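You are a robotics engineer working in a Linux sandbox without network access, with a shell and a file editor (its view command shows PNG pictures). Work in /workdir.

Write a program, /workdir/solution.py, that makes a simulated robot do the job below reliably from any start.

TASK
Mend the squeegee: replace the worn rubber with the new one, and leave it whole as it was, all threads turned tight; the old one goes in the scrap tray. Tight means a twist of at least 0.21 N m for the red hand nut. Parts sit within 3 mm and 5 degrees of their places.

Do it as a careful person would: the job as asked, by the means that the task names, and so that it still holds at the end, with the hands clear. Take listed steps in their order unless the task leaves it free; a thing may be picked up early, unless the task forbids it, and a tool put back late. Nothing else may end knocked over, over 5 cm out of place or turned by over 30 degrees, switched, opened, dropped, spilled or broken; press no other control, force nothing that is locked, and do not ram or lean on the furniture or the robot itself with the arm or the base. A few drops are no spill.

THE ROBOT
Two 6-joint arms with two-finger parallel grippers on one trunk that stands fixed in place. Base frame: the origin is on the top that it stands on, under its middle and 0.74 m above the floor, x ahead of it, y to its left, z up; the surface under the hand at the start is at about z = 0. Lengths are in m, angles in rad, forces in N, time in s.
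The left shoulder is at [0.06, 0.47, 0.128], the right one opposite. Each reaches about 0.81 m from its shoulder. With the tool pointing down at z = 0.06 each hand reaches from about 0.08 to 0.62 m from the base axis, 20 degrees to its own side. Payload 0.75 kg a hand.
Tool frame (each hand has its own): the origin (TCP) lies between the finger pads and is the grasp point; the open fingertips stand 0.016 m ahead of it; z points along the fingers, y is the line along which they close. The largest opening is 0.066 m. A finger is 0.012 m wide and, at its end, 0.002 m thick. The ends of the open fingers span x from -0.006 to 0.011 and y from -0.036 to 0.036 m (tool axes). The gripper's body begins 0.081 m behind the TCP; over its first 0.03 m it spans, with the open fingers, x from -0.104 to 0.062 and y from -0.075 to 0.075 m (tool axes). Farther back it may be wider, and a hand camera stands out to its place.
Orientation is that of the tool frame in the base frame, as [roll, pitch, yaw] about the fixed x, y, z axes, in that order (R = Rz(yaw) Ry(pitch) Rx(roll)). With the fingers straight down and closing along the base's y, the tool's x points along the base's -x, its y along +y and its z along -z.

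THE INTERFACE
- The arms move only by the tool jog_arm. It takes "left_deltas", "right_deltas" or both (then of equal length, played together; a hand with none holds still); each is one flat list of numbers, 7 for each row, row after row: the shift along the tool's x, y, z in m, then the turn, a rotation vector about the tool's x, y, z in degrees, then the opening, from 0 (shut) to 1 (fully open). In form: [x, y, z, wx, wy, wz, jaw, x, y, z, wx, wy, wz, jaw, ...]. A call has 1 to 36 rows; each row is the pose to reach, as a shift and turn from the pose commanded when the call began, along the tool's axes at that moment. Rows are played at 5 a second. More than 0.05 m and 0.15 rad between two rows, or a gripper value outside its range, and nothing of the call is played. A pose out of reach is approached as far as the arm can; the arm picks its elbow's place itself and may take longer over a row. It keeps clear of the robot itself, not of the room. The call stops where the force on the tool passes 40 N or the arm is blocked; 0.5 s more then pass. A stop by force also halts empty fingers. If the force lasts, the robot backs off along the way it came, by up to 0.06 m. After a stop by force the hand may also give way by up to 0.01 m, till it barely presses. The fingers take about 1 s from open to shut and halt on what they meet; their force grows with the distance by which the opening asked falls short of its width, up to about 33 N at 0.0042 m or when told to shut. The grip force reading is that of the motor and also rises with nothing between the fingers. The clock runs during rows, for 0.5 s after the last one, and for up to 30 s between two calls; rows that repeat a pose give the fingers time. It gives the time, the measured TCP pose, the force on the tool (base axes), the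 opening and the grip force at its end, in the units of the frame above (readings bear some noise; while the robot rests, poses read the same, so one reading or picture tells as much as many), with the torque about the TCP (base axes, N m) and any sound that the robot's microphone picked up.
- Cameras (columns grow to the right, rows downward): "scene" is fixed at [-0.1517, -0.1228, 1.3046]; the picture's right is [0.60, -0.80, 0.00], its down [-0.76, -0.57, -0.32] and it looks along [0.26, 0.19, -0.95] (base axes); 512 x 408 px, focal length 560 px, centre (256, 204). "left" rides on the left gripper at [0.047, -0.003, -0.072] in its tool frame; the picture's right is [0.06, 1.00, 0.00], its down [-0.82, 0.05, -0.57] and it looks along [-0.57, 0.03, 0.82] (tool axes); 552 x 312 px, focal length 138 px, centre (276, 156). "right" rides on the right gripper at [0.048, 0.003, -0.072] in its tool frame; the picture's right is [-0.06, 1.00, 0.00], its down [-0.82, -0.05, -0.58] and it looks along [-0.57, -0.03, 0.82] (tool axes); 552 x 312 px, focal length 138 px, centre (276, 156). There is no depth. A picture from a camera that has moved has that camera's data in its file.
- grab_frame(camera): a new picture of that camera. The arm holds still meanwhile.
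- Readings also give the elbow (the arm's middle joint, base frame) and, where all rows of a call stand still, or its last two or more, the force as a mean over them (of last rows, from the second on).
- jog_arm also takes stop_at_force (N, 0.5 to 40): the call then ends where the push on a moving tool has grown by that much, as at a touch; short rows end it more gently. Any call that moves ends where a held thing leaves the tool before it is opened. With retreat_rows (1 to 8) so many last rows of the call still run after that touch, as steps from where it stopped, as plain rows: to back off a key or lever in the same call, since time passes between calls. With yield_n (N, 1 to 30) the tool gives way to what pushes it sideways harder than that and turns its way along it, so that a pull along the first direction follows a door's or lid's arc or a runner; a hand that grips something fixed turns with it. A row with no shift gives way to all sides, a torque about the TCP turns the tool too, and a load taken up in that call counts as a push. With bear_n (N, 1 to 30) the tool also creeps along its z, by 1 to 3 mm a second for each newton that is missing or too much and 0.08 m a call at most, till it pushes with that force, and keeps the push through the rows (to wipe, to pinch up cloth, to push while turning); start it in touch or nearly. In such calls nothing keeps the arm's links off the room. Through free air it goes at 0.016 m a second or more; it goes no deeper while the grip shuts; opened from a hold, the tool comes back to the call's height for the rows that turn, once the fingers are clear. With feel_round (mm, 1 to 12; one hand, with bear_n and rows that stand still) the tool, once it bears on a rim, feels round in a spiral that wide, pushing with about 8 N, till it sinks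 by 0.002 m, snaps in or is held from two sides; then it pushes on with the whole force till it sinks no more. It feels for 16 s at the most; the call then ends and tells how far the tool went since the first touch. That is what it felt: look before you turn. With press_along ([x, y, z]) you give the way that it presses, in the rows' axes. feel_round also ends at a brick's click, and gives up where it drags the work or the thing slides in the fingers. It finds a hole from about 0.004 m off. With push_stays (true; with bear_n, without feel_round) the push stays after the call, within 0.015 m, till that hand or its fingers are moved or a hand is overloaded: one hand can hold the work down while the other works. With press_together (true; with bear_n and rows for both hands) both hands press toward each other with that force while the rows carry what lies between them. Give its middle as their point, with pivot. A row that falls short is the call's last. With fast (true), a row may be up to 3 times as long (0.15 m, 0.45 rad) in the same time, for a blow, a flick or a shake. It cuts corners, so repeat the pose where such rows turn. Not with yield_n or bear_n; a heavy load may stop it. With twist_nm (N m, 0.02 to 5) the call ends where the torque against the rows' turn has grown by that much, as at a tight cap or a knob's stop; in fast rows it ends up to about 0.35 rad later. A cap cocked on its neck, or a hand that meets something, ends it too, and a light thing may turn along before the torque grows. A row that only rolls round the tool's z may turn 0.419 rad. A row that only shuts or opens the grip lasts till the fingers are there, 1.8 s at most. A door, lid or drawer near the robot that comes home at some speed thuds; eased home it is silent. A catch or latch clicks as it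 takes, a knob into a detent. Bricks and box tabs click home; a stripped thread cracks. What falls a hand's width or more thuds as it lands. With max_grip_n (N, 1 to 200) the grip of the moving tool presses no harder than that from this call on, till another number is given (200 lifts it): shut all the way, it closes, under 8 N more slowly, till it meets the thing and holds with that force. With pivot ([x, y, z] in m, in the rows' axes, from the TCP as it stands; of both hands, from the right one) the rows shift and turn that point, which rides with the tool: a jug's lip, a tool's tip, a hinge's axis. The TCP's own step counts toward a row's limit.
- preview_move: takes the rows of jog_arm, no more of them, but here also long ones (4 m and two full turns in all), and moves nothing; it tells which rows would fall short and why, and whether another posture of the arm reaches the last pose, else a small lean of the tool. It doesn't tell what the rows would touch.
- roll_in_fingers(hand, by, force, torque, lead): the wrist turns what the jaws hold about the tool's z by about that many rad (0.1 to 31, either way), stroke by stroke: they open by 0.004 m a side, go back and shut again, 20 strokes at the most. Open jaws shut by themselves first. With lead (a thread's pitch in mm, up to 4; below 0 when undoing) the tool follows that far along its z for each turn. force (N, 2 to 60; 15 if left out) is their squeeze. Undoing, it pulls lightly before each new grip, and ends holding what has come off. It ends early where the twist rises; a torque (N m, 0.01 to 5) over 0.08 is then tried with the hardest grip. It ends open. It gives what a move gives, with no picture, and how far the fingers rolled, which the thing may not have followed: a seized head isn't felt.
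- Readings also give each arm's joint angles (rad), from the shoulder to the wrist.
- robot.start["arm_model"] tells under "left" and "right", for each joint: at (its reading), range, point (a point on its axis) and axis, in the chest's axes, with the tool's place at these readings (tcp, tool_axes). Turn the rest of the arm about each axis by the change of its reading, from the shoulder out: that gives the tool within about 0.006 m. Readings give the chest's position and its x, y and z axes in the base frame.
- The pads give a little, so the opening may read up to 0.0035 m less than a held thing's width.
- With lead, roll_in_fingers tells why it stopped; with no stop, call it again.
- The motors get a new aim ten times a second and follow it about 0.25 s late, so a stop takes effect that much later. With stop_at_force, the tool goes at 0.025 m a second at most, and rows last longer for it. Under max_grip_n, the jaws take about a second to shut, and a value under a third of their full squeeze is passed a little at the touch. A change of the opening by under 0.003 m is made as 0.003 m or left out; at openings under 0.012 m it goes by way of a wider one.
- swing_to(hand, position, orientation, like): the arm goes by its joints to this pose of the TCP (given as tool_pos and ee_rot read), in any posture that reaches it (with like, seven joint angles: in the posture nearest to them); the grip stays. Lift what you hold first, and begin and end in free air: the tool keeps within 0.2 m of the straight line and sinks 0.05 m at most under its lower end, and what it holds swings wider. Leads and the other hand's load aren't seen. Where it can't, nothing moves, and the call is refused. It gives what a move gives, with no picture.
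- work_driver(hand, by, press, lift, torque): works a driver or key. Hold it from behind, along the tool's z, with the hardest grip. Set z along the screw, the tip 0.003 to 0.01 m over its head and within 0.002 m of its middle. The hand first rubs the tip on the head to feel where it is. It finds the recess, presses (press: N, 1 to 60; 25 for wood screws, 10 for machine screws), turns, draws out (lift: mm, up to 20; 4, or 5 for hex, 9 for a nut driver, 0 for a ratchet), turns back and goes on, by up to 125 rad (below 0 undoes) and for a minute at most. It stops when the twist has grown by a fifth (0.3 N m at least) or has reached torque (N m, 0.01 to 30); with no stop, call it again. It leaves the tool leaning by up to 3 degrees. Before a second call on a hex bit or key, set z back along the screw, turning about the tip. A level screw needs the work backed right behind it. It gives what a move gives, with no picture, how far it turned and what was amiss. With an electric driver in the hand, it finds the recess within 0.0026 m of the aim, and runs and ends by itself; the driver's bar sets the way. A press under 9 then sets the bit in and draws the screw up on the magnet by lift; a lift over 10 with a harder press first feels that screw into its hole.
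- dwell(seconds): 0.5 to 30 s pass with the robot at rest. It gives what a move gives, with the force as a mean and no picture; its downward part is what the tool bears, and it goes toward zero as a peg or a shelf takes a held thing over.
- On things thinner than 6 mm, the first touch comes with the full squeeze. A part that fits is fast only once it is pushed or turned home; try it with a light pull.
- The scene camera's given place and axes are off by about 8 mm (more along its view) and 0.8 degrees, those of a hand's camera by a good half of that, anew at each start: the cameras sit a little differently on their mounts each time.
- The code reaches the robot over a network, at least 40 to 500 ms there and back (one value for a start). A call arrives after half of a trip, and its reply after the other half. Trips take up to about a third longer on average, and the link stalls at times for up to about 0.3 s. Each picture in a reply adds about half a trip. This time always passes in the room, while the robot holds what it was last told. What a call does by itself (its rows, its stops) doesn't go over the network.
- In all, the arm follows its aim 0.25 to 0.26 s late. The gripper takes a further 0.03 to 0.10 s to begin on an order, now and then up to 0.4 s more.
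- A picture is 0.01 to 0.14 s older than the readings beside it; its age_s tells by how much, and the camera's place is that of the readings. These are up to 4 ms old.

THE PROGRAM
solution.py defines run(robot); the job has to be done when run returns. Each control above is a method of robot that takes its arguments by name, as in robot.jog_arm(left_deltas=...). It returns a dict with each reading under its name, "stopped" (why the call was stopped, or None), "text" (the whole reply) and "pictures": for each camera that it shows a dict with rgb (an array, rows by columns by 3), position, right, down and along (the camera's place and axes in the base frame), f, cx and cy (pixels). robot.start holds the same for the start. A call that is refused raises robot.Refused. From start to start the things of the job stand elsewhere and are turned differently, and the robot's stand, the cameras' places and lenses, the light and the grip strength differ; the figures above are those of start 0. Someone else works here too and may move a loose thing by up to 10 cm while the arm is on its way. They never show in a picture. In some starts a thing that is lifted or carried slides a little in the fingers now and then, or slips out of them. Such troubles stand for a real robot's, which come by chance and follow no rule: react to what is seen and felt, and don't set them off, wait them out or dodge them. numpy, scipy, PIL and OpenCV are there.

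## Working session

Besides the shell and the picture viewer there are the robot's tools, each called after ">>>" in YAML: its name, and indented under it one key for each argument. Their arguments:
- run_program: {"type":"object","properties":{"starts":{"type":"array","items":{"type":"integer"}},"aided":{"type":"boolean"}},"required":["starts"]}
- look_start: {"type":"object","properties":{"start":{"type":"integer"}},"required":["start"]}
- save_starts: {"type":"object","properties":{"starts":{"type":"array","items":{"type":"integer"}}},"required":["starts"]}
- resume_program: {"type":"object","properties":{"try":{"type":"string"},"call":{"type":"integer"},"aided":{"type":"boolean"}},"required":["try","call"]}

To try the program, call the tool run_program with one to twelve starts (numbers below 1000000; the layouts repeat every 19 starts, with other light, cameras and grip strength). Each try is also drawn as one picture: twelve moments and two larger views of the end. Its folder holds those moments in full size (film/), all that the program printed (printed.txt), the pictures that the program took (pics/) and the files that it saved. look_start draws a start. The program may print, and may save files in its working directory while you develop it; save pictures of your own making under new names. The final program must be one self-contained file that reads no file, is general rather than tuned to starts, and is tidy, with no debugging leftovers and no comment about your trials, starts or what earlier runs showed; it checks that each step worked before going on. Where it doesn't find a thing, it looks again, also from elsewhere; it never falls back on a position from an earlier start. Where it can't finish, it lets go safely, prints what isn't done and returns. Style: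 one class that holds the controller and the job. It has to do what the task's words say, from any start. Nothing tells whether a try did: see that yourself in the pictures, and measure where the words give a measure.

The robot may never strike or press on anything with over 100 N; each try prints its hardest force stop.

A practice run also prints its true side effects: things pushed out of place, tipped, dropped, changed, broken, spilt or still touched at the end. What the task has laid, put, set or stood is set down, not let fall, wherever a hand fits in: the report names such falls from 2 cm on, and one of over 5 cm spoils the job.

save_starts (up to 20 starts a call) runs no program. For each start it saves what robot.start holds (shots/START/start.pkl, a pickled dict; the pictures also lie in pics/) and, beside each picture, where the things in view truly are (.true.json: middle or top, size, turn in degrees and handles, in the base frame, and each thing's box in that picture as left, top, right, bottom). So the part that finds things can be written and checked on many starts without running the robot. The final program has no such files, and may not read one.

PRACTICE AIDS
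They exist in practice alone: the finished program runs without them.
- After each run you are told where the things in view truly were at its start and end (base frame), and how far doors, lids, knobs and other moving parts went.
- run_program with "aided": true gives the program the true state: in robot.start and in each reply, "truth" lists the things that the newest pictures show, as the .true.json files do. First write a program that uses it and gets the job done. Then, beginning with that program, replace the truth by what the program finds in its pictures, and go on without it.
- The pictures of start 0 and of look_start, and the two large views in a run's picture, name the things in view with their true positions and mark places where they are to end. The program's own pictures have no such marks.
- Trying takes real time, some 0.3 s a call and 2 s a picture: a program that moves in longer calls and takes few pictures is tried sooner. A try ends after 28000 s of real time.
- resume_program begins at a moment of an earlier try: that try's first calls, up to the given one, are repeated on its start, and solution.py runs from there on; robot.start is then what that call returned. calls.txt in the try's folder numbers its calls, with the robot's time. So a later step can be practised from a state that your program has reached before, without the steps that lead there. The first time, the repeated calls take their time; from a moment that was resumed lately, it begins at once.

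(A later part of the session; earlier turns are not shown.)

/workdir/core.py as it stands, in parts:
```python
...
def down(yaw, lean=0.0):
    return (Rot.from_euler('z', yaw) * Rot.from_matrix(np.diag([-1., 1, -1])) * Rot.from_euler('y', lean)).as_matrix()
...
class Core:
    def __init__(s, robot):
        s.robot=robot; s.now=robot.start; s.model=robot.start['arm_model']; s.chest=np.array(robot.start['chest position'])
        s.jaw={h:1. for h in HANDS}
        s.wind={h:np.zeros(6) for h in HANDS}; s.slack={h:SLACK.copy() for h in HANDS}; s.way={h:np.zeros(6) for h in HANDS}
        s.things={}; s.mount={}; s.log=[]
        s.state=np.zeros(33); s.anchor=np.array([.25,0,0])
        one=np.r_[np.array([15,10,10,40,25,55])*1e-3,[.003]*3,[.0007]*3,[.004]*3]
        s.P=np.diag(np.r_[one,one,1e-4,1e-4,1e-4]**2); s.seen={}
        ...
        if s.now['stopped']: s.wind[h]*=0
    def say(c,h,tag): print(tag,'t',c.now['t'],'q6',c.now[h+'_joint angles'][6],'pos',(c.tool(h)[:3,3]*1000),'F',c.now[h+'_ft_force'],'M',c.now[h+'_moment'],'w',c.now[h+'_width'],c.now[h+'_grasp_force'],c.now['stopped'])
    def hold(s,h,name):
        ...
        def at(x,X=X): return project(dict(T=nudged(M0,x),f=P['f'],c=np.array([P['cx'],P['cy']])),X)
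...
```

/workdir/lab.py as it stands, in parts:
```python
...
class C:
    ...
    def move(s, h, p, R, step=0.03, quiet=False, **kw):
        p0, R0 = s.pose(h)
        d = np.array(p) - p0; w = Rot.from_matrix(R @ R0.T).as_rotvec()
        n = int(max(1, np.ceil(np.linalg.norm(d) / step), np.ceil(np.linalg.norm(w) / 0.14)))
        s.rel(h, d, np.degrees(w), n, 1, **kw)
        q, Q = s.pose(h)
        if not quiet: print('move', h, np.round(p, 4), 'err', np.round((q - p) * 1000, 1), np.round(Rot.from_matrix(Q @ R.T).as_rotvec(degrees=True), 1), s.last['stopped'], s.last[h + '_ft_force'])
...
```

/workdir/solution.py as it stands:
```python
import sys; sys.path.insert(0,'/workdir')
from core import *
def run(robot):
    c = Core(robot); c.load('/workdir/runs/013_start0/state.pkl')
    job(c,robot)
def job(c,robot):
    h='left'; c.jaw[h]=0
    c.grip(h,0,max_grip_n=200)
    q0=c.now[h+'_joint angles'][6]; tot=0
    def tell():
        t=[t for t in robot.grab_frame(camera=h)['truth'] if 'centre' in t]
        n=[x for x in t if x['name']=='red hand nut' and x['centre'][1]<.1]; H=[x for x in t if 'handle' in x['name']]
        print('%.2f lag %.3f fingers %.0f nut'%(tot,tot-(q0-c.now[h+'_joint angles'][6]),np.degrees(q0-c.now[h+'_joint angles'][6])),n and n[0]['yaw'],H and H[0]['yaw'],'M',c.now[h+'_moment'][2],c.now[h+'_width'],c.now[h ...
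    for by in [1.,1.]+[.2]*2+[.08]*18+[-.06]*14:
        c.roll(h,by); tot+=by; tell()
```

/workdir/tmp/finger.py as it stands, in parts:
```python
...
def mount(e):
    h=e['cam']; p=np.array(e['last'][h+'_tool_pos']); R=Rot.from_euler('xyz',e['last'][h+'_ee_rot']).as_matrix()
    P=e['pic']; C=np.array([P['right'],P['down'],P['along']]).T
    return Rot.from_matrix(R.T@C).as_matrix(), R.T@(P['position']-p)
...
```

```bash
mkdir -p /workdir/src && cd /workdir/src && cat > a_geom.py <<'E'
"""Replaces the worn rubber of a squeegee with the new one.

The hand cameras match simple solid models to the edges in their pictures. Each match places the things
and also teaches a Kalman filter how far the hand truly lies from where its motors read it.
"""
import cv2
import numpy as np
from scipy.ndimage import maximum_filter1d, uniform_filter1d
from scipy.optimize import least_squares
from scipy.spatial import ConvexHull
from scipy.spatial.transform import Rotation

MM, DEG = 1e-3, np.pi / 180


# Poses are 4 x 4 matrices; a small motion is a shift and a rotation vector, both in base axes.

def spin(vector):
    return cv2.Rodrigues(np.array(vector, float))[0]


def pose(position=(0, 0, 0), rotation=np.eye(3)):
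    T = np.eye(4)
    T[:3, :3], T[:3, 3] = rotation, position
    return T


def flat(x, y, z=0, yaw=0):
    return pose((x, y, z), spin((0, 0, yaw)))


def downward(x, y, z, yaw=0, lean=0):
    """A tool pose with the fingers down, leaning about the line along which they close."""
    return flat(x, y, z, yaw) @ pose(rotation=spin((0, np.pi + lean, 0)))


def lifted(T, height):
    return pose((0, 0, height)) @ T


def heading(T):
    return np.arctan2(-T[0, 1], T[1, 1])


def apply(T, points):
    return points @ T[:3, :3].T + T[:3, 3]


def inv(T):
    return pose(-T[:3, :3].T @ T[:3, 3], T[:3, :3].T)


def nudged(T, motion, pivot=None):
    pivot = T[:3, 3] if pivot is None else pivot
    R = spin(motion[3:])
    return pose(pivot + motion[:3] - R @ pivot, R) @ T


def gap(A, B):
    """The motion that takes B to A."""
    return np.concatenate([A[:3, 3] - B[:3, 3], cv2.Rodrigues(A[:3, :3] @ B[:3, :3].T)[0].ravel()])


def size(vector):
    return np.linalg.norm(vector, axis=-1)


def leeway(xy, yaw=0, z=0, tilt=0):
    """Standard deviations of a pose, from millimetres and degrees."""
    return np.array([xy * MM, xy * MM, z * MM, tilt * DEG, tilt * DEG, yaw * DEG])


# Models, in millimetres. A stuff's tint is its log red/green and log blue/green against the table, and their spread.

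TINTS = {'table': (0, 0, .06), 'wood': (.30, -.36, .1), 'blue': (-.45, .85, .15), 'metal': (-.02, .13, .1),
         'mirror': (.1, 0, .3), 'orange': (.45, -.45, .25), 'green': (-.65, -.3, .15), 'red': (1, .1, .2),
         'brass': (.25, -.7, .2), 'grey': (-.04, .2, .08), 'hole': (0, .1, .2), 'hand': (0, .1, .1)}
STUFFS = list(TINTS)


def solid(stuff, corners, traced=True):
    """A convex solid: its planes, and its edges with the two planes that meet in each."""
    corners = np.array(corners, float) * MM
    hull = ConvexHull(corners)
    planes, face = np.unique(hull.equations.round(7), axis=0, return_inverse=True)
    face = face.ravel()
    edges = np.array([(*np.delete(hull.simplices[i], k), face[i], face[j]) for i, row in enumerate(hull.neighbors)
                      for k, j in enumerate(row) if i < j and face[i] != face[j]])
    return dict(stuff=STUFFS.index(stuff), planes=planes, edges=corners[edges[:, :2]], faces=edges[:, 2:], traced=traced)


def box(stuff, xs, ys, zs, traced=True):
    return solid(stuff, [(x, y, z) for x in xs for y in ys for z in zs], traced)


def drum(stuff, y, zs, radius, sides=16):
    angles = np.arange(sides) * 2 * np.pi / sides
    return solid(stuff, [(radius * np.cos(a), y + radius * np.sin(a), z) for a in angles for z in zs])


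def rounded(stuff, xs, ys, zs, radius):
    arc = np.radians([0, 30, 60, 90])
    ball = np.array([(np.cos(a) * np.cos(b), np.sin(a) * np.cos(b), np.sin(b)) for a in arc for b in arc])
    return solid(stuff, np.vstack([(xs[i], ys[j], zs[k]) + radius * (ball - 1) * (2 * np.array((i, j, k)) - 1)
                                   for i, j, k in np.ndindex(2, 2, 2)]))


def plate(xs, ys, zs):
    return [box('metal', xs, ys, (zs[1] - .05, zs[1])), box('mirror', xs, ys, (zs[0], zs[1] - .05), False)]


def holes(top):
    return [drum('hole', y, (top - .01, top + .05), 4.6) for y in (-55, 55)]


def fingers(width):
    """The gripper at this opening, as far as it hides things from its own camera."""
    finger = [(8.9, 0, 12.3), (-1.1, 0, 12.3), (8.9, 2, 12.3), (-1.1, 2, 12.3), (17.4, 0, -28.7), (17.4, 20.5, -28.7),
              (-18.1, 0, -33.7), (-18.1, 20, -33.7), (-28, 0, -58.7), (19, 0, -58.7), (19, 40, -58.7)]
    carriage = [(x, y, z) for y in (0, 45) for x, z in [(17, -29), (23, -38), (25, -48), (25, -66), (-26, -66)]]
    return [solid('hand', (np.array(part) + (0, width / MM / 2, 0)) * (1, side, 1), False)
            for part in (finger, carriage) for side in (1, -1)] + [box('hand', (-104, 10), (-75, 75), (-110, -76), False)]


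NUT = [drum('red', 0, (6, 16), 14.7, 24), drum('brass', 0, (0, 16.05), 7.5)]
SHAPES = {
    'cradle': [box('wood', (-28.2, 89.8), (-125, 125), (.5, 12)), box('wood', (-28.2, -16.4), (-125, 125), (.5, 17)),
               box('wood', (20.2, 89.8), (101.2, 125), (12, 23.2)), box('wood', (20.2, 89.8), (-125, -101.2), (12, 23.2)),
               box('wood', (76.5, 89.8), (-101.2, 101.2), (12, 23.2))],
    'handle': plate((-15, 75), (-100, 100), (12, 20)) + [rounded('blue', (42.9, 74.8), (-100, 100), (20, 36.1), 5)]
    + [drum('mirror', y, (20, 52), 3) for y in (-55, 55)],
    'worn rubber': [box('orange', (-37, 13), (-100, 100), (0, 9))],
    'new rubber': [box('green', (-37, 13), (-100, 100), (0, 9))] + holes(9),
    'clamp bar': plate((-15, 15), (-100, 100), (0, 12)) + holes(12),
    'left nut': NUT, 'right nut': NUT,
    'tray': [box('grey', (-55, 55), (-125, 125), (0, 30))]}
BOUNDS = {name: np.percentile(np.vstack([s['edges'] for s in solids]), (0, 100), axis=(0, 1))
          for name, solids in SHAPES.items()}
NUTS = ('left nut', 'right nut')

# Each part's place on the handle, whose frame lies at table level midway between the studs.
SEATS = {'worn rubber': flat(0, 0, .020), 'new rubber': flat(0, 0, .020), 'clamp bar': flat(0, 0, .029),
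         'left nut': flat(0, .055, .041), 'right nut': flat(0, -.055, .041)}
STUD_TOP, PITCH, THREAD = .052, 1.25 * MM, 7.5 * MM
TRAY_FLOOR = .004

# What to search a picture for: stuff, the middle of its top face in the thing's frame, and that face's size.
MARKS = {'handle': ('blue', (.059, 0, .034), (.032, .2)), 'tray': ('grey', (0, 0, .02), (.11, .25)),
         'worn rubber': ('orange', (-.012, 0, .009), (.05, .2)), 'new rubber': ('green', (-.012, 0, .009), (.05, .2)),
         'clamp bar': ('metal', (0, 0, .012), (.03, .2)), **dict.fromkeys(NUTS, ('red', (0, 0, .014), (.028, .028)))}
E
cat > b_vision.py <<'E'


# Pictures. A view holds a camera's pose T, focal length f, centre c and the picture rgb.

def project(view, points):
    local = apply(inv(view['T']), points)
    return local[..., :2] / np.maximum(local[..., 2:], 1e-4) * view['f'] + view['c']


def sample(image, pixels):
    pixels = (pixels - .5).astype(np.float32)
    return cv2.remap(image, pixels[..., 0], pixels[..., 1], cv2.INTER_LINEAR, borderMode=cv2.BORDER_REPLICATE)


def in_frame(view, pixels):
    return ((pixels > 3) & (pixels < np.array(view['rgb'].shape[1::-1]) - 3)).all(-1)


def tint(rgb):
    level = np.log(rgb + 12)
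    return level[..., ::2] - level[..., 1:2]


def cast(view, pixels, bodies):
    """Depth and stuff of what the bodies show at these pixels."""
    rays = np.c_[(pixels - view['c']) / view['f'], np.ones(len(pixels))]
    depth, stuff = np.full(len(rays), 1e9), np.zeros(len(rays), int)
    for body in bodies:
        camera = inv(body['T']) @ view['T']
        for s in body['solids']:
            normals = s['planes'][:, :3]
            slope = rays @ (normals @ camera[:3, :3]).T
            cut = -(normals @ camera[:3, 3] + s['planes'][:, 3]) / np.where(abs(slope) < 1e-12, 1e-12, slope)
            near, far = np.where(slope < 0, cut, 0).max(1), np.where(slope >= 0, cut, 1e9).min(1)
            hit = (near > 0) & (near < far) & (near < depth)
            depth[hit], stuff[hit] = near[hit], s['stuff']
    return depth, stuff


def outline(view, bodies):
    """Points on the visible edges of the bodies, with the stuffs expected on their two sides."""
    marks = []
    for k, body in enumerate(bodies):
        eye = apply(inv(body['T']), view['T'][:3, 3])
        for s in body['solids']:
            if not s['traced']:
                continue
            front = (s['planes'][:, :3] @ eye + s['planes'][:, 3] > 0)[s['faces']]
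            edges = apply(body['T'], s['edges'][front[:, 0] != front[:, 1]])
            ends = project(view, edges)
            for (a, b), count in zip(edges, np.minimum(size(ends[:, 1] - ends[:, 0]) / 3 + .75, 80).astype(int)):
                way = (b - a) / size(b - a)
                lengthwise = abs(way @ body['T'][:3, 1]) > .7
                marks += [(*(a + (b - a) * (i + .5) / count), *way, k, s['stuff'], lengthwise) for i in range(count)]
    marks = np.reshape(marks, (-1, 9))
    marks = marks[in_frame(view, project(view, marks[:, :3]))]
    point, (who, own, lengthwise) = marks[:, :3], marks[:, 6:].T.astype(int)
    pixel, distance = project(view, point), apply(inv(view['T']), point)[:, 2]
    tangent = project(view, point + 1e-4 * marks[:, 3:6]) - pixel
    tangent /= size(tangent)[:, None] + 1e-12
    normal = tangent[:, ::-1] * (1, -1)
    depth, stuff = cast(view, np.vstack([pixel + k * normal for k in (0, -2.5, -.4, .4, 2.5)]), bodies)
    stuff = stuff.reshape(5, len(point))
    keep = ((distance > .01) & (depth[:len(point)] > distance - .002) & (stuff != STUFFS.index('hand')).all(0)
            & (stuff[1] == stuff[2]) & (stuff[2] != stuff[3]) & (stuff[3] == stuff[4]) & (stuff[2:4] == own).any(0))
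    found = dict(point=point, who=who, lengthwise=lengthwise, pixel=pixel, distance=distance, tangent=tangent,
                 normal=normal, sides=stuff[2:4].T)
    return {key: value[keep] for key, value in found.items()}


def edge_scores(view, edge, reach):
    """Places half a pixel apart across each outline point, and how well each shows the expected change of tint."""
    offsets = np.arange(-reach - 3, reach + 3.01, .5)
    line = edge['pixel'][:, None] + offsets[:, None] * edge['normal'][:, None]
    rgb = sum(sample(view['rgb'], line + k * edge['tangent'][:, None]) for k in (-1, 0, 1)) / 3
    slope = size(rgb[:, 2:] - rgb[:, :-2])[:, 4:-4]
    before, peak, after = slope[:, :-2], slope[:, 1:-1], slope[:, 2:]
    place = offsets[6:-6] + np.clip(.25 * (before - after) / np.minimum(before - 2 * peak + after, -1e-6), -.25, .25)
    tints = tint(uniform_filter1d(rgb, 3, axis=1))
    sides = np.array(list(TINTS.values()))[edge['sides']]
    change = (sides[:, 1, :2] - sides[:, 0, :2])[:, None]
    miss = size(tints[:, 10:-2] - tints[:, 2:-10] - change) / (size(sides[:, :, 2])[:, None] + .3 * size(change))
    return place, np.exp(-miss ** 2 / 2) * np.clip((peak - 4) / 10, 0, 1) * (peak >= before) * (peak > after)


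def fit(view, bodies, covariance, pivot):
    """Moves the camera (about the pivot) and the bodies, each within its leeway, till outlines and picture agree."""
    rng = np.random.default_rng(0)
    count = 6 * (len(bodies) + 1)
    spread = 1e-14 * np.eye(count)
    spread[:6, :6] += covariance
    blocks = [slice(k, k + 6) for k in range(6, count, 6)]
    for block, body in zip(blocks, bodies):
        root = np.kron(np.eye(2), body['T'][:3, :3]) * body['leeway']
        spread[block, block] += root @ root.T
    prior, root = np.linalg.inv(spread), np.linalg.cholesky(spread)
    x, camera, placed = np.zeros(count), view, bodies
    for tolerance, search in ((4, 1), (2.5, .4), (2, 0), (1.2, 0), (.8, 0), (.6, 0)):
        edge = outline(camera, placed)
        rows = np.arange(len(edge['who']))
        if not len(rows):
            return None
        pull = np.c_[edge['normal'] * view['f'], -(edge['normal'] * (edge['pixel'] - view['c'])).sum(1)]
        pull = pull / edge['distance'][:, None] @ camera['T'][:3, :3].T
        J = np.zeros((len(rows), count))
        for k, (block, body) in enumerate(zip(blocks, placed)):
            mine = edge['who'] == k
            J[mine, block] = np.c_[pull, np.cross(edge['point'] - body['T'][:3, 3], pull)][mine]
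            if not body['held']:
                J[mine, :6] = -np.c_[pull, np.cross(edge['point'] - pivot - x[:3], pull)][mine]
        doubt = size(J @ root).max() * search
        reach = int(np.clip(2.5 * doubt, 2 * tolerance + 1, 30))
        place, score = edge_scores(view, edge, reach)
        change = np.zeros(count)
        if doubt > 1:
            window = int(2 * tolerance) | 1
            soft = uniform_filter1d(maximum_filter1d(score, window, axis=1), window, axis=1)
            for scale in (1, .5, .25):
                draws = np.vstack([change, change + rng.standard_normal((1200, count)) @ root.T * search * scale])
                columns = np.clip(2 * (draws @ J.T + reach) + .5, 0, soft.shape[1] - 1).astype(int)
                change = draws[(soft[rows, columns].sum(1) - ((draws + x) @ prior * (draws + x)).sum(1) / 2).argmax()]
        for _ in range(4):
            off = place - (J @ change)[:, None]
            likeness = score / (1 + (off / tolerance) ** 2) ** 2
            best = rows, likeness.argmax(1)
            weight = likeness[best] / max(tolerance, 1) ** 2
            information = J.T * weight @ J + prior
            change = np.linalg.solve(information, J.T @ (weight * place[best]) - prior @ x)
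        x += change
        camera = dict(view, T=nudged(view['T'], x[:6], pivot))
        placed = [dict(body, T=nudged(nudged(body['T'], x[block]), x[:6] * body['held'], pivot))
                  for block, body in zip(blocks, bodies)]
    return dict(edge, good=(abs(off[best]) < 1) & (score[best] > .15), bodies=placed, error=x[:6],
                covariance=np.linalg.inv(information)[:6, :6])


def search(view, name, level):
    """Likely poses of a thing lying at this level, by its colour and size, the likeliest first."""
    stuff, middle, extent = MARKS[name]
    cell = .003
    grid = np.stack(np.meshgrid(np.arange(-.06, .56, cell), np.arange(-.66, .66, cell), level + middle[2],
                                indexing='ij'), -1)[:, :, 0]
    pixels = project(view, grid)
    offset = grid - view['T'][:3, 3]
    seen = in_frame(view, pixels) & (sample(view['blind'], pixels) < .5) & (size(offset) < -2.6 * offset[..., 2])
    if seen.sum() < 500:
        return []
    rgb = sample(view['rgb'], pixels)
    light = rgb.mean(2)
    table = np.median(rgb[seen & (light >= np.median(light[seen]))], axis=0)
    *wanted, spread = TINTS[stuff]
    like = np.exp(-(size(tint(rgb) - tint(table) - wanted) / (spread + .3 * size(wanted))) ** 2 / 2)
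    if stuff == 'grey':
        like = np.clip((.72 - light / table.mean()) / .15, 0, 1) * np.sqrt(like)
    elif stuff == 'metal':
        like = np.clip(((tint(rgb) - tint(table))[..., 1] - .02) / .06, 0, 1) * (like > .3) * (light > .35 * table.mean())
    like = (like * seen).astype(np.float32)
    span = np.arange(-50, 51) * cell
    span = span[abs(span) < size(extent) / 2 + .015]
    offsets = np.stack(np.meshgrid(span, span, indexing='ij'), -1)
    yaws = np.arange(0, np.pi, 5 * DEG) if extent[1] > extent[0] else [0]
    scores = []
    for yaw in yaws:
        beyond = (abs(offsets @ spin((0, 0, yaw))[:2, :2]) - np.array(extent) / 2).max(2)
        inside, around = beyond < 0, (beyond > .004) & (beyond < .015)
        scores.append(cv2.filter2D(like, -1, inside / inside.sum() - around / around.sum(), borderType=cv2.BORDER_CONSTANT))
    best, turn = np.max(scores, 0), np.argmax(scores, 0)
    poses, floor = [], max(.15, best.max() / 2)
    while best.max() > floor and len(poses) < 3:
        peak = np.unravel_index(best.argmax(), best.shape)
        poses.append(flat(*grid[peak], yaws[turn[peak]]) @ pose(-np.array(middle)))
        best[size(grid - grid[peak]) < extent[1] / 2 + .01] = 0
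    return poses


def turned(name, T, angle=np.pi):
    """The thing's pose after a turn about the middle of its mark."""
    middle = pose(MARKS[name][1])
    return T @ middle @ flat(0, 0, 0, angle) @ inv(middle)
E
```

```text
(no output)
```

```bash
cd /workdir/src && sed -i "s/root = np.kron(np.eye(2), body\['T'\]\[:3, :3\]) \* body\['leeway'\]/root = np.kron(np.eye(2), body['axes']) * body['leeway']/" b_vision.py && sed -i "s/^import cv2$/from itertools import product\nfrom types import SimpleNamespace\n\nimport cv2/" a_geom.py && cat > c_arm.py <<'E'


# The robot.

SIDES = {'left': 1, 'right': -1}
JOINTS = [0, 1, 3, 4, 5, 6]
SLACK = np.array([3.5, 9, 6, 2.5, 1.5, 5]) * 1e-3      # how far each joint's aim must lead before it moves
WOBBLE = np.array([.0009] * 3 + [.004] * 3)            # the part of the hand's error that changes from place to place
OPEN, WRIST = .0659, 2.9
CRUISE = .088                                          # at this height hand and load clear all that lies on the table
FAR = .34                                              # the table beyond is left to the leaflet
POSTS = [((0, 0), .05), ((.06, .47), .1), ((.06, -.47), .1)]
TIP = np.array([3.85, 0, 12.3]) * MM
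FINGER_EDGES = np.array([[[8.7, 2.05, 12.3], [17, 20.1, -28.7]], [[8.7, 0, 12.3], [-1, .1, 12.3]],
                         [[-1, .1, 12.3], [-17.95, 4.83, -33.7]]]) * MM
HAND_BODY = np.array([(-104, 40, -85), (-104, -40, -85), (80, 30, -75), (80, -30, -75), (0, 75, -85), (0, -75, -85)]) * MM
SLIDE = np.array([4 * MM, .7 * MM, 3 * MM, DEG, 5 * DEG, DEG])      # how a held thing may have shifted, in tool axes
TIGHT = .21


class Mender:
    """Controls the two arms, one at a time, and does the job. A step that fails raises RuntimeError."""

    def __init__(self, robot):
        self.robot, self.now = robot, robot.start
        self.arms = [SimpleNamespace(name=name, side=side, model=robot.start['arm_model'][name], first=15 * k, jaw=1.0,
                                     lead=np.zeros(6), way=np.zeros(6), slack=SLACK.copy(), mount=None, blind=None,
                                     eye=np.eye(4), parked=False, foot=np.array(POSTS[k + 1][0]))
                     for k, (name, side) in enumerate(SIDES.items())]
        self.arm = self.arms[0]
        # For each arm: joint offsets, a shift and a wobble. Last: shift and turn of the frame that the cradle defines.
        spread = np.r_[.015, .01, .01, .04, .025, .055, [.003] * 3, [.0007] * 3, [.004] * 3]
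        self.error, self.doubt = np.zeros(33), np.diag(np.r_[spread, spread, 1e-4, 1e-4, 1e-4] ** 2)
        self.anchor = np.array([.25, 0, 0])
        self.at = {}            # poses of the things that are known; that of the held one is in the tool frame
        self.lost = {}          # where things that have to be found again were last seen
        self.booked = {}        # table room kept free for a thing
        self.held = None

    # Where the hand is

    def reading(self, key):
        return self.now[f'{self.arm.name}_{key}']

    def read_pose(self):
        return pose(self.reading('tool_pos'), Rotation.from_euler('xyz', self.reading('ee_rot')).as_matrix())

    def forward(self, arm, angles):
        """The tool's pose as the motors would read it, and its Jacobian."""
        model, T, axes, points = arm.model, pose(self.robot.start['chest position']), [], []
        for angle, j in zip(angles, JOINTS):
            axes.append(T[:3, :3] @ model['axis'][j])
            points.append(apply(T, np.array(model['point'][j])))
            R = spin(axes[-1] * (angle - model['at'][j]))
            T = pose(points[-1] - R @ points[-1], R) @ T
        left, _, right = np.linalg.svd(np.transpose(model['tool_axes']))
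        T = T @ pose(model['tcp'], left @ right)
        return T, np.hstack([np.cross(axes, T[:3, 3] - np.array(points)), axes]).T

    def inverse(self, arm, T, angles):
        for _ in range(25):
            reached, J = self.forward(arm, angles)
            miss = gap(T, reached)
            if abs(miss).max() < 1e-5:
                return angles
            change = np.linalg.solve(J.T @ J + 1e-7 * np.eye(6), J.T @ miss)
            angles = angles + change * min(1, .4 / abs(change).max())
        raise RuntimeError('a pose is out of reach')

    def joints(self):
        return self.inverse(self.arm, self.read_pose(), np.array(self.reading('joint angles'))[JOINTS])

    def error_map(self, arm, angles):
        """How the filter's state moves the true tool away from the read one."""
        T, J = self.forward(arm, angles)
        H = np.zeros((6, 33))
        H[:, arm.first:arm.first + 15] = np.c_[J, np.eye(6)[:, :3], np.eye(6)]
        H[:2, 30:32] = np.eye(2)
        H[:, 32] = np.r_[np.cross((0, 0, 1), T[:3, 3] - self.anchor), 0, 0, 1]
        return H

    def observe(self, H, surprise, noise):
        gain = self.doubt @ H.T @ np.linalg.inv(H @ self.doubt @ H.T + noise)
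        self.error, self.doubt = self.error + gain @ surprise, self.doubt - gain @ H @ self.doubt

    def tool(self):
        return nudged(self.read_pose(), self.error_map(self.arm, self.joints()) @ self.error)

    def aim(self, arm, T, angles):
        """Joint readings at which the tool truly is at T."""
        for _ in range(2):
            angles = self.inverse(arm, nudged(T, -self.error_map(arm, angles) @ self.error), angles)
        return angles

    def posture(self, arm, T):
        """As aim, but with the elbow up and all joints within their range."""
        out = (T[:3, 3] - .2 * T[:3, 2])[:2] - arm.foot
        angles = np.array([-np.arctan2(out[1], out[0]), .2, 1.4, 0, 1.4, 0])
        across = self.forward(arm, angles)[0][:3, 0]
        angles[5] = np.arctan2(across @ T[:3, 1], across @ T[:3, 0])
        angles = self.aim(arm, T, angles)
        angles[5] = (angles[5] + np.pi) % (2 * np.pi) - np.pi
        low, high = np.array(arm.model['range'])[JOINTS].T
        if (angles < low + .03).any() or (angles > high - .03).any():
            raise RuntimeError('a pose is beyond the joints')
        return angles

    # Moving

    def send(self, rows, **options):
        self.arm.parked = False
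        deltas = [float(value) for row in rows for value in (*row, self.arm.jaw)]
        self.now = self.robot.jog_arm(**{f'{self.arm.name}_deltas': deltas}, **options)
        stopped = self.now['stopped']
        if stopped:
            self.arm.lead = np.zeros(6)
        if self.held and not self.grips(self.held):
            name, self.held = self.held, None
            self.lost[name] = self.tool() @ self.at.pop(name)
            raise RuntimeError(f'the {name} slipped out of the fingers')
        if stopped and 'twist_nm' not in options:
            raise RuntimeError(stopped)

    def step(self, goal, share=1.0, free=True):
        """One straight move towards the goal, each joint's aim leading by the slack of its friction."""
        arm, here, start = self.arm, self.tool(), self.joints()
        goal = nudged(here, gap(goal, here) * share) if share < 1 else goal
        end = self.posture(arm, goal)
        motion = np.r_[goal[:3, 3] - here[:3, 3], np.cross(here[:3, 2], goal[:3, 2])]
        count = int(max(size(motion[:3]) / .03, (abs(end - start)[[0, 3, 5]].sum() + size(motion[3:])) / .12)) + 1
        way_points, angles = [], start
        for k in range(1, count):
            angles = self.aim(arm, nudged(here, motion * k / count), angles)
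            way_points.append(np.r_[angles[:5], start[5] + (end[5] - start[5]) * k / count])
        lead, aims = arm.lead, [start + arm.lead]
        for before, after in zip([start] + way_points, way_points + [end]):
            way = np.sign(after - before) * (abs(after - before) > np.array([5, 5, 5, 10, 10, 15]) * 1e-4)
            lead = np.where(way != 0, way * np.maximum(arm.slack, way * lead), lead)
            aims.append(after + lead)
        poses = [self.forward(arm, angles)[0] for angles in aims + aims[-1:]]
        for k in range(0, len(poses) - 1, 22):
            moves = [gap(inv(poses[k]) @ T, np.eye(4)) for T in poses[k + 1:k + 23]]
            self.send([(*move[:3], *np.degrees(move[3:])) for move in moves])
        reached = self.joints()
        lead = aims[-1] - reached
        if free:
            moved = (way * (reached - start) > 1.5e-3) | (abs(after - before) > .01)
            learnt = np.clip(arm.slack + .15 * (way * lead - arm.slack), .6 * SLACK, 1.8 * SLACK)
            arm.slack = np.where(moved & (way * arm.way < 0) & (count == 1), learnt, arm.slack)
            lead = np.where(moved, way * arm.slack, np.clip(lead, -2.5 * arm.slack, 2.5 * arm.slack))
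            arm.way = np.where(moved, way, arm.way)
        arm.lead = lead

    def settle(self, goal, tolerance=.001):
        for k in range(7):
            miss = gap(goal, self.tool())
            if size(miss[:3]) < tolerance and size(miss[3:]) < 12 * tolerance:
                return
            self.step(goal, share=.7 if k else 1)

    def rise(self):
        if self.tool()[2, 3] < CRUISE - .006:
            self.step(lifted(self.tool(), CRUISE - self.tool()[2, 3]))

    def travel(self, goal):
        """Goes up, across and to the goal, or to cruising height over it. A long load is turned where it has room."""
        self.rise()
        here, goal = self.tool(), lifted(goal, max(0, CRUISE - goal[2, 3]))
        if self.held and self.held not in NUTS and abs(gap(goal, here)[5]) > 25 * DEG:
            places = [np.array([x, self.arm.side * y, CRUISE]) for x in (.2, .24) for y in np.arange(0, .31, .05)]
            place = min(places, key=lambda p: size(p - here[:3, 3]) + size(p - goal[:3, 3]) / 2)
            self.step(pose(place, here[:3, :3]))
            self.step(pose(place, goal[:3, :3]))
        self.step(goal)

    def sink(self, goal, depth=0.0, stride=.002):
        """Feels its way down till it is this deep under the goal or something bears the hand. Gives the height left."""
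        height, owed, forces = self.tool()[2, 3] - goal[2, 3], 0, [2]
        for _ in range(60):
            if height < .0006 - depth:
                break
            asked = min(stride, height + depth + .0003)
            self.step(lifted(goal, height - asked), free=False)
            done = height - (self.tool()[2, 3] - goal[2, 3])
            height, force = height - done, self.reading('ft_force')[2]
            owed = max(0, asked - done) + (owed if done < asked / 2 else 0)
            if owed > .006 or (owed > .0025 and force > np.median(forces) + 4.5):
                break
            if done > asked / 2:
                forces.append(force)
        return height

    def roll(self, to, lead=0.0, pace=.4, **options):
        """Rolls the wrist to this angle, following a thread of this lead. Gives the angle rolled, clockwise from above."""
        start = self.joints()[5]
        count = int(abs(start - to) / pace) + 1
        angles = np.r_[1:count + 1, count] * (start - to) / count
        self.arm.lead[5] = np.sign(to - start) * self.arm.slack[5]
        self.send([(0, 0, lead * angle / (2 * np.pi), 0, 0, np.degrees(angle)) for angle in angles], **options)
        return start - self.joints()[5]

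    def jaws(self, width, **options):
        self.arm.jaw = min(1.0, width / OPEN)
        self.send([(0,) * 6] * 3, **options)

    def grips(self, name):
        return -.005 < self.reading('width') - np.ptp(BOUNDS[name][:, 0]) < .003

    def park(self):
        if not self.arm.parked:
            self.travel(downward(.28, .38 * self.arm.side, .25))
            self.arm.parked = True

    def use(self, arm):
        """Makes this arm the working one, with the other out of its way."""
        if arm is not self.arm:
            self.park()
            self.arm = arm

    def nearest_arm(self, point):
        return min(self.arms, key=lambda arm: size(point[:2] - arm.foot))

    def facing(self, point, height):
        """The tool over a point, with its camera towards the shoulder."""
        out = point[:2] - self.arm.foot
        return downward(*point[:2], height, np.arctan2(out[1], out[0]))
E
cat > d_see.py <<'E'

    # Seeing

    def picture(self):
        return self.robot.grab_frame(camera=self.arm.name)['pictures'][self.arm.name]

    def calibrate(self):
        """Finds where the camera sits on the hand from the open fingers, which stay dark in all its pictures."""
        greys = [self.robot.start['pictures'][self.arm.name]['rgb'].mean(2)]
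        self.observe(self.error_map(self.arm, self.joints())[:3], np.zeros(3), np.eye(3) * .005 ** 2)
        self.jaws(OPEN)
        for x, y, yaw in ((.3, .3, 0), (.25, .2, -1), (.3, .4, .5), (.3, .25, -.5)):
            self.travel(downward(x, y * self.arm.side, .25, yaw * self.arm.side))
            picture = self.picture()
            greys.append(picture['rgb'].mean(2))
            if len(greys) > 2 and self.fit_mount(picture, np.max(greys, 0).astype(np.float32)):
                return
        raise RuntimeError(f'the {self.arm.name} camera does not show its fingers')

    def fit_mount(self, picture, grey):
        axes = Rotation.from_matrix(np.transpose([picture[key] for key in ('right', 'down', 'along')])).as_matrix()
        given = inv(self.read_pose()) @ pose(picture['position'], axes)
        marks = [(a + t * (b - a), b - a, -side if k else side) for side in (1, -1)
                 for k, (a, b) in enumerate((FINGER_EDGES + (0, self.reading('width') / 2, 0)) * (1, side, 1))
                 for t in (np.linspace(.3, .7, 3) if k == 1 else np.linspace(.12, .92, 14))]
        points, ways, outward = map(np.array, zip(*marks))

        def pixels(motion=np.zeros(6), shift=0):
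            return project(dict(T=nudged(given, motion), f=picture['f'], c=(picture['cx'], picture['cy'])), points + shift)

        tangent = pixels(shift=ways * 1e-3) - pixels()
        normal = tangent[:, ::-1] * (1, -1) * (outward / size(tangent))[:, None]
        shifts = np.mgrid[-14:15:2, -10:11:2, -14:15:2].reshape(3, -1).T * MM
        tried, soft = pixels(shift=-shifts[:, None]), cv2.GaussianBlur(grey, (0, 0), 1.5)
        contrast = (sample(soft, tried + 3 * normal) - sample(soft, tried - 3 * normal)).sum(1)
        motion = np.r_[shifts[contrast.argmax()], 0, 0, 0]
        for reach in (7, 4, 3):
            offsets = np.arange(-reach, reach + .01, .25)
            line = sample(grey, pixels(motion)[:, None] + offsets[:, None] * normal[:, None])
            rise = line[:, 8:] - line[:, :-8]
            weight = np.clip(rise - rise.max(1)[:, None] / 2, 0, None) + 1e-9
            edge, clear = pixels(motion) + normal * (weight @ offsets[4:-4] / weight.sum(1))[:, None], rise.max(1) > 30
            motion = least_squares(lambda m: np.r_[((pixels(m) - edge) * normal).sum(1) * clear / .3, m / .006],
                                   motion, loss='soft_l1', x_scale=1e-3).x
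        self.arm.mount = nudged(given, motion)
        self.arm.blind = cv2.dilate((grey < .55 * np.percentile(grey, 80)).astype(np.float32), np.ones((5, 5)))
        return np.mean(clear & (abs(((pixels(motion) - edge) * normal).sum(1)) < .5)) > .8

    def snap(self):
        """A new view. The farther the hand has come, the less of its last wobble is left."""
        picture, arm = self.picture(), self.arm
        keep = np.exp(-.1 - size(gap(self.read_pose(), arm.eye) * (1, 1, 1, .05, .05, .05)) / .08)
        arm.eye, wobble = self.read_pose(), arm.first + np.arange(9, 15)
        self.error[wobble] *= keep
        self.doubt[wobble] *= keep
        self.doubt[:, wobble] *= keep
        self.doubt[wobble, wobble] += (1 - keep ** 2) * WOBBLE ** 2
        return dict(T=self.tool() @ arm.mount, f=picture['f'], c=np.array([picture['cx'], picture['cy']]),
                    rgb=picture['rgb'].astype(np.float32), blind=arm.blind)

    def place(self, name):
        return self.tool() @ self.at[name] if name == self.held else self.at[name]

    def match(self, view, loose, guesses=()):
        """Fits the known and the guessed things to a view, and tells for each what share of its edges is there."""
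        tool, H = self.tool(), self.error_map(self.arm, self.joints())
        places = {name: self.place(name) for name in self.at} | dict(guesses)
        loose = {'cradle': leeway(0), self.held: SLIDE / 8} | loose
        bodies = [dict(T=T, solids=SHAPES[name], held=name == self.held, leeway=loose.get(name, leeway(.8, .4)),
                       axes=(tool if name == self.held else T)[:3, :3]) for name, T in places.items()]
        hand = dict(T=tool, solids=fingers(self.reading('width')), held=True, leeway=leeway(0), axes=np.eye(3))
        found = fit(dict(view, T=tool @ self.arm.mount), bodies + [hand], H @ self.doubt @ H.T, tool[:3, 3])
        result = SimpleNamespace(found=found, H=H, places=places, share=dict.fromkeys(places, 0), sure=dict.fromkeys(places, 0))
        for k, name in enumerate(places if found else ()):
            good, lengthwise = (found[key][found['who'] == k] for key in ('good', 'lengthwise'))
            places[name] = found['bodies'][k]['T']
            result.share[name] = good.sum() / (len(good) + 4)
            result.sure[name] = min(good[part].sum() / (part.sum() + 2) for part in (lengthwise, ~lengthwise))
        return result

    def adopt(self, result):
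        """Learns the hand's error and the things' places from a match."""
        if max(result.share.values()) < .4:
            return
        before = result.H @ self.doubt @ result.H.T
        gain = self.doubt @ result.H.T @ np.linalg.inv(before)
        self.error = self.error + gain @ result.found['error']
        self.doubt = self.doubt + gain @ (result.found['covariance'] - before) @ gain.T
        for name, T in result.places.items():
            if result.share[name] > .4:
                self.at[name] = inv(self.tool()) @ T if name == self.held else T

    def look(self, loose=()):
        result = self.match(self.snap(), dict(loose))
        self.adopt(result)
        return result

    def lookout(self, point, height):
        """Brings the camera over a point, or as near to it as is easy."""
        out = point[:2] - self.arm.foot
        point = self.arm.foot + out * np.clip(size(out) + .02, .2, .5) / size(out)
        point[0] = np.clip(point[0], .14, FAR + height / 3)
        self.travel(self.facing(point, height))

    def find_squeegee(self):
        """Finds the squeegee with the working hand, and learns from it how that hand errs."""
        seats = {'cradle': np.eye(4), 'handle': np.eye(4)} | {name: T for name, T in SEATS.items() if name != 'new rubber'}
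        for x, y in ((.25, .05), (.3, .2), (.18, -.1), (.35, 0), (.2, .3)):
            self.lookout(np.array([x, y * self.arm.side]), .24)
            view, state, tries = self.snap(), (self.error, self.doubt, self.anchor), []
            for seen in [T for guess in search(view, 'handle', 0) for T in (guess, turned('handle', guess))]:
                cradle = self.at.get('cradle', seen)
                if 'cradle' not in self.at:
                    self.anchor, self.doubt = seen[:3, 3], self.doubt + np.diag(np.r_[np.zeros(30), .03, .03, .1] ** 2)
                H = self.error_map(self.arm, self.joints())
                H[:3] += np.cross(H[3:].T, seen[:3, 3] - self.tool()[:3, 3]).T
                self.observe(H[[0, 1, 5]], gap(cradle, seen)[[0, 1, 5]], np.diag([.004, .004, 3 * DEG]) ** 2)
                result = self.match(view, {}, {name: cradle @ T for name, T in seats.items()})
                if abs(gap(cradle, seen)[5]) < 20 * DEG:
                    merit = np.mean([result.share[name] for name in ('cradle', 'worn rubber', *NUTS)])
                    tries.append((merit, result, (self.error, self.doubt, self.anchor)))
                self.error, self.doubt, self.anchor = state
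            merit, result, state = max(tries, key=lambda t: t[0], default=(0, None, None))
            if merit > .45:
                self.error, self.doubt, self.anchor = state
                self.at = result.places | self.at
                self.adopt(result)
                break
        else:
            raise RuntimeError('the squeegee is nowhere to be seen')
        near = apply(self.at['cradle'], np.array([.02, .03 * self.arm.side, 0]))
        for height, yaw in ((.17, 0), (.13, -1), (.13, 1)):
            self.lookout(near, height) if not yaw else self.travel(self.tool() @ flat(0, 0, self.tool()[2, 3] - height, yaw * (1 + (yaw > 0))))
            result = self.look()
        if result.share['cradle'] < .5:
            raise RuntimeError('the squeegee does not look as expected')

    def identify(self, name, last=None):
        """Picks a thing out in a new view: where it was last seen, or else wherever its colour shows."""
        view, best = self.snap(), None
        if last is not None:
            best = self.match(view, {name: leeway(2, 1)}, {name: last})
        if best is None or best.sure[name] < .7:
            twins = [T for other, T in self.at.items() if other != name and SHAPES[other] is SHAPES[name]]
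            for guess in search(view, name, 0):
                if all(size(gap(guess, twin)[:2]) > .02 for twin in twins):
                    for T in [guess] + [turned(name, guess)] * (name == 'new rubber'):
                        result = self.match(view, {name: leeway(4, 0 if name in NUTS else 3)}, {name: T})
                        if best is None or result.sure[name] > best.sure[name]:
                            best = result
        if best is None or best.sure[name] < .5:
            return False
        self.adopt(best)
        self.lost.pop(name, None)
        return True

    def find(self, name, first=None):
        """Looks for a thing where it was last seen, then from place after place."""
        last = self.at.pop(name, None)
        near = (self.lost.setdefault(name, first if last is None else last))[:3, 3]
        points = [np.array([x, y * side]) for x, y in ((.25, .25), (.25, .05), (.35, .42), (.12, .2)) for side in (1, -1)]
        for point, height in [(near, .16), (near, .25)] + [(p, .25) for p in sorted(points, key=lambda p: size(p - near[:2]))]:
            if not self.held:
                self.use(self.nearest_arm(point))
                if self.arm.jaw < 1:
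                    self.rise()
                    self.jaws(OPEN)
            self.lookout(point, height)
            if self.identify(name, last):
                return
        raise RuntimeError(f'the {name} is nowhere to be seen')
E
cat > e_job.py <<'E'

    # Planning

    def room(self, points, name):
        """How far these points keep, seen from above, from the robot's posts and from all things but the named one."""
        gaps = [size(points[:, :2] - centre).min() - radius for centre, radius in POSTS]
        for other, T in [*self.at.items(), *self.booked.items()]:
            if other not in (name, self.held):
                local = apply(inv(T), points)[:, :2]
                gaps.append(size(local - np.clip(local, *BOUNDS[other][:, :2])).min())
        return min(gaps)

    def free_spot(self, name, arms):
        """The handiest place on the bare table that these arms reach."""
        here, (low, high) = self.place(name), BOUNDS[name]
        footprint = np.array(list(product(np.linspace(low[0], high[0], 3), np.linspace(low[1], high[1], 11), [0])))
        spots = []
        for x, y in product(np.arange(.1, FAR, .02), np.arange(-.44, .45, .02)):
            if all(.2 < size((x, y) - arm.foot) < .54 for arm in arms):
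                for yaw in [0] if name in NUTS else np.radians([0, 30, -30, 60, -60, 90]):
                    points = apply(flat(x, y, 0, yaw), footprint)
                    room = self.room(points, name)
                    if room > .03 and points[:, 0].max() < FAR:
                        cost = size((x, y) - here[:2, 3]) + .1 * abs(yaw) + 5 * max(0, .055 - room) + 3 * max(0, .16 - np.hypot(x, y))
                        spots.append((cost, x, y, 0, yaw))
        if not spots:
            raise RuntimeError(f'the table has no room for the {name}')
        return flat(*min(spots)[1:])

    def strain(self, arm, T):
        """How awkward a tool pose is for an arm."""
        try:
            angles = self.posture(arm, T)
            self.posture(arm, lifted(T, CRUISE - T[2, 3]))
        except RuntimeError:
            return np.inf
        body = apply(T, HAND_BODY)
        room = min(min(size(body[:, :2] - centre).min() - radius for centre, radius in POSTS),
                   (FAR + .03 + .6 * body[:, 2] - body[:, 0]).min())
        return (.1 * abs(angles[5]) + 20 * max(0, abs(angles[5]) - 2.8) + 4 * max(0, 1 - angles[2])
                + 40 * max(0, .04 - room) + 2 * size(T[:2, 2]))

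    @staticmethod
    def likes(name, T):
        """The poses that come to the same for a thing, by its symmetry."""
        if name in NUTS:
            return [turned(name, T, angle) for angle in np.arange(6) * 60 * DEG]
        return [T] if name == 'new rubber' else [T, turned(name, T)]

    def plan(self, name, goal):
        """The arm and the grasp (the tool's pose in the thing's frame) that serve best at both ends, if any does."""
        middle, tips = (np.zeros(3), .0057) if name in NUTS else (TIP, .002)
        best = (np.inf, None, None)
        for lean in np.radians([0, 12, -12, 22, -22]):
            if best[0] < .8 + 4 * abs(lean):
                break
            for arm, yaw in product(self.arms, np.radians(np.arange(0, 360, 45) if name in NUTS else [90, -90])):
                grasp = (downward(MARKS[name][1][0], 0, tips + .008 * abs(lean), yaw, lean) @ pose((-middle[0], 0, -TIP[2])))
                source = self.at[name] @ grasp
                reach = np.ptp(BOUNDS[name][:, 0]) / 2 + .005
                cost = self.strain(arm, source) + 50 * max(0, .015 - self.room(apply(source, TIP + [(0, reach, 0), (0, -reach, 0)]), name))
                if cost < best[0]:
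                    cost += min(self.strain(arm, T @ grasp) for T in self.likes(name, goal))
                    best = min(best, (cost, arm, grasp), key=lambda option: option[0])
        return best[1:]

    # Handling

    def height(self, name):
        """How far a part is above its place on the handle."""
        return (inv(self.at['handle'] @ SEATS[name]) @ self.place(name))[2, 3]

    def on_studs(self, name):
        if name not in self.at:
            return False
        seats = [SEATS[nut] for nut in NUTS] if name in NUTS else [SEATS[name]]
        return any(size(miss[:2]) < .004 and -.003 < miss[2] < .012 and size(miss[3:]) < 5 * DEG + np.pi / 5 * (name in NUTS)
                   for seat in seats for T in self.likes(name, self.at['handle'] @ seat) for miss in [gap(self.place(name), T)])

    def opening(self, name):
        return min(OPEN, np.ptp(BOUNDS[name][:, 0]) + .014)

    def close_on(self, name):
        self.jaws(0, max_grip_n=200)
        if not self.grips(name):
            self.jaws(self.opening(name))
            raise RuntimeError(f'the fingers missed the {name}')

    def take(self, name):
        """Lifts what the fingers have closed on; off the studs in short steps, watching that the handle stays down."""
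        threaded, start = self.on_studs(name), self.tool()
        way = STUD_TOP + .004 - self.at[name][2, 3]
        self.at[name], self.held = inv(start) @ self.at[name], name
        for k, height in enumerate(np.arange(.005, way + .005, .005) if threaded else ()):
            self.step(lifted(start, height))
            if k % 3 == 0 and self.match(self.snap(), {'handle': leeway(1, .5, 3, 2)}).places['handle'][2, 3] > .0025:
                self.sink(start)
                self.release()
                raise RuntimeError(f'the {name} sticks on the studs')
        self.rise()

    def release(self):
        name, T = self.held, self.place(self.held)
        self.at[name], self.held = T, None
        self.jaws(min(self.opening(name), .06))

    def pick(self, name, goal):
        """Takes a thing up so that it can be put at the goal. Tells False where no arm can do both."""
        for _ in range(4):
            if not self.on_studs(name):
                self.find(name)
            arm, grasp = self.plan(name, goal)
            if arm is None:
                return False
            self.use(arm)
            self.travel(self.at[name] @ grasp)
            self.jaws(OPEN)
            if self.still_there(name):
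                self.jaws(self.opening(name))
                self.settle(lifted(self.at[name] @ grasp, .022), .0015)
                if self.still_there(name):
                    break
        else:
            raise RuntimeError(f'the {name} is not where it seemed')
        if self.sink(self.at[name] @ grasp, stride=.005) > .003:
            raise RuntimeError(f'the fingers met something beside the {name}')
        self.look()
        self.settle(self.at[name] @ grasp, .0012)
        self.close_on(name)
        self.look({name: leeway(1.5, 1)})
        self.take(name)
        return True

    def still_there(self, name):
        result = self.look({name: leeway(2, 1)})
        return result.share[name] > .4 if self.on_studs(name) else result.sure[name] > .45

    def check_grasp(self):
        """Sees how the held thing sits in the fingers now."""
        view = self.snap()
        for scale in (1, 3):
            result = self.match(view, {self.held: SLIDE * scale, 'tray': leeway(2, 1)})
            if result.sure[self.held] > .45:
                self.adopt(result)
                return result
        raise RuntimeError(f'the {self.held} cannot be made out in the fingers')

    def put(self, base, seat, rim=0.0):
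        """Sets the held thing down at a seat on the base, past studs or walls whose rim is this far above that seat."""
        name = self.held
        seat = min(self.likes(name, seat), key=lambda T: self.strain(self.arm, self.at[base] @ T @ inv(self.at[name])))

        def goal():
            return self.at[base] @ seat @ inv(self.at[name])

        for k in range(7):
            self.travel(goal()) if k == 0 else self.step(lifted(goal(), rim + .012))
            if self.check_grasp().sure['tray'] < .4 and base == 'tray':
                self.find('tray')
                self.travel(goal())
            aside = flat(np.cos(2.4 * k) * MM, np.sin(2.4 * k) * MM, 0) if k > 1 else np.eye(4)
            self.settle(lifted(goal(), rim + .007), .0015)
            self.check_grasp()
            self.settle(lifted(aside @ goal(), rim + .004), .0008 if base == 'handle' else .002)
            if rim > .008:
                if self.sink(lifted(aside @ goal(), rim - .004)) > .002 or self.sink(lifted(goal(), .003), stride=.004) > .002:
                    continue
            if self.sink(aside @ goal(), depth=.003) < .002:
                break
            if base == 'cradle':
                raise RuntimeError(f'something lies under the {name}')
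        else:
            raise RuntimeError(f'the {name} does not go into its place')
        self.release()
        T = self.at[name]
        self.at[name] = flat(T[0, 3], T[1, 3], (self.at[base] @ seat)[2, 3], heading(T))

    def lay(self, spot):
        self.put('cradle', inv(self.at['cradle']) @ spot)
        self.rise()

    def bring(self, name, base, seat, rim):
        """Takes a thing to its seat; by way of the table if it has to change hands."""
        if not self.pick(name, self.at[base] @ seat):
            spot = self.free_spot(name, self.arms)
            if self.pick(name, spot):
                self.lay(spot)
            if not self.pick(name, self.at[base] @ seat):
                raise RuntimeError(f'the {name} is out of reach')
        self.put(base, seat, rim)

    # The nuts

    def clasp(self, nut, wrist):
        """Winds the wrist to this angle with the fingers open, and grips a nut on its stud squarely."""
        if size(gap(self.tool(), self.at[nut])[:2]) > .01 or self.tool()[2, 3] > CRUISE - .01:
            self.use(self.nearest_arm(self.at[nut][:3, 3]))
            self.travel(self.facing(self.at[nut][:3, 3], CRUISE))
        self.jaws(self.opening(nut))
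        self.roll(wrist)
        self.see_nut(nut)
        goal = downward(*self.at[nut][:3, 3] + (0, 0, .018), heading(self.tool()))
        if self.tool()[2, 3] > goal[2, 3] + .008:
            self.settle(lifted(goal, .015), .0015)
            self.sink(goal, stride=.005)
            self.see_nut(nut)
            goal[:3, 3] = self.at[nut][:3, 3] + (0, 0, .018)
        self.settle(goal)
        self.close_on(nut)

    def see_nut(self, nut):
        if self.look({nut: leeway(1, z=1.5)}).share[nut] < .4 or not self.on_studs(nut):
            self.lost[nut] = self.at.pop(nut)
            raise RuntimeError(f'the {nut} is not on its stud')
        return self.height(nut)

    def unscrew(self, nut):
        """Turns a nut till it is through its thread and lifts it off."""
        to_go = THREAD - self.height(nut) + PITCH / 3
        for _ in range(14):
            self.clasp(nut, -WRIST)
            to_go += PITCH * self.roll(WRIST, PITCH) / (2 * np.pi)
            if self.see_nut(nut) > THREAD - .0015 and to_go < 0:
                return self.take(nut)
        raise RuntimeError(f'the {nut} does not come off')

    def screw(self, nut):
        """Runs a nut down its stud and tightens it."""
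        drags = [.15]
        for _ in range(16):
            self.clasp(nut, WRIST)
            height = self.height(nut)
            if height > THREAD - .002:
                self.sink(self.tool(), depth=.003, stride=.0015)
            pace = .4 if height > 2 * PITCH else .1
            for wrist in (-WRIST,) if pace > .1 else (0, -WRIST):
                self.roll(wrist, PITCH, pace, twist_nm=.15)
                if self.now['stopped'] or self.reading('moment')[2] > np.median(drags) + .2:
                    twist = self.tighten(np.median(drags))
                    if twist > 1.2 * TIGHT:
                        self.jaws(self.opening(nut))
                        if self.see_nut(nut) < .0015:
                            return
                        self.unscrew(nut)
                        raise RuntimeError(f'the {nut} jammed above the bar')
                else:
                    drags.append(self.reading('moment')[2])
        raise RuntimeError(f'the {nut} does not get tight')

    def tighten(self, drag):
        """Turns on in small steps while the twist grows. Gives the twist reached, beyond the wrist's own drag."""
        twists = [0]
        while twists[-1] < 1.7 * TIGHT and len(twists) < 16 and self.joints()[5] > -WRIST - .05:
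            self.roll(self.joints()[5] - .05)
            twists.append(self.reading('moment')[2] - drag)
        return max(twists)

    # The job

    def survey(self):
        for arm in self.arms:
            self.use(arm)
            self.calibrate()
            self.find_squeegee()
        self.find('new rubber', flat(.25, -.3))
        self.find('tray', flat(.25, .3))
        self.booked['clamp bar'] = self.free_spot('clamp bar', [self.nearest_arm(self.at['handle'][:3, 3])])

    def take_off(self, name):
        """Takes a nut or the bar off the studs and sets it aside."""
        if name in self.lost:
            self.find(name)
            if self.at[name][2, 3] < .002 and self.room(self.at[name][None, :3, 3], name) > .03:
                return
        spot = self.free_spot(name, [self.nearest_arm(self.at[name][:3, 3])])
        if name in NUTS and self.on_studs(name):
            self.unscrew(name)
        elif not self.pick(name, spot):
            raise RuntimeError(f'the {name} is out of reach')
        self.lay(spot)
        self.booked.pop(name, None)

    def scrap(self, name):
        seat = flat(-MARKS[name][1][0], 0, TRAY_FLOOR)
        self.bring(name, 'tray', seat, BOUNDS['tray'][1, 2] - TRAY_FLOOR)
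        self.rise()

    def put_on(self, name):
        """Puts a part on the studs; a nut is then screwed tight."""
        if not self.on_studs(name):
            seat = lifted(SEATS[name], THREAD - .0003) if name in NUTS else SEATS[name]
            self.bring(name, 'handle', seat, STUD_TOP - seat[2, 3])
        if name in NUTS:
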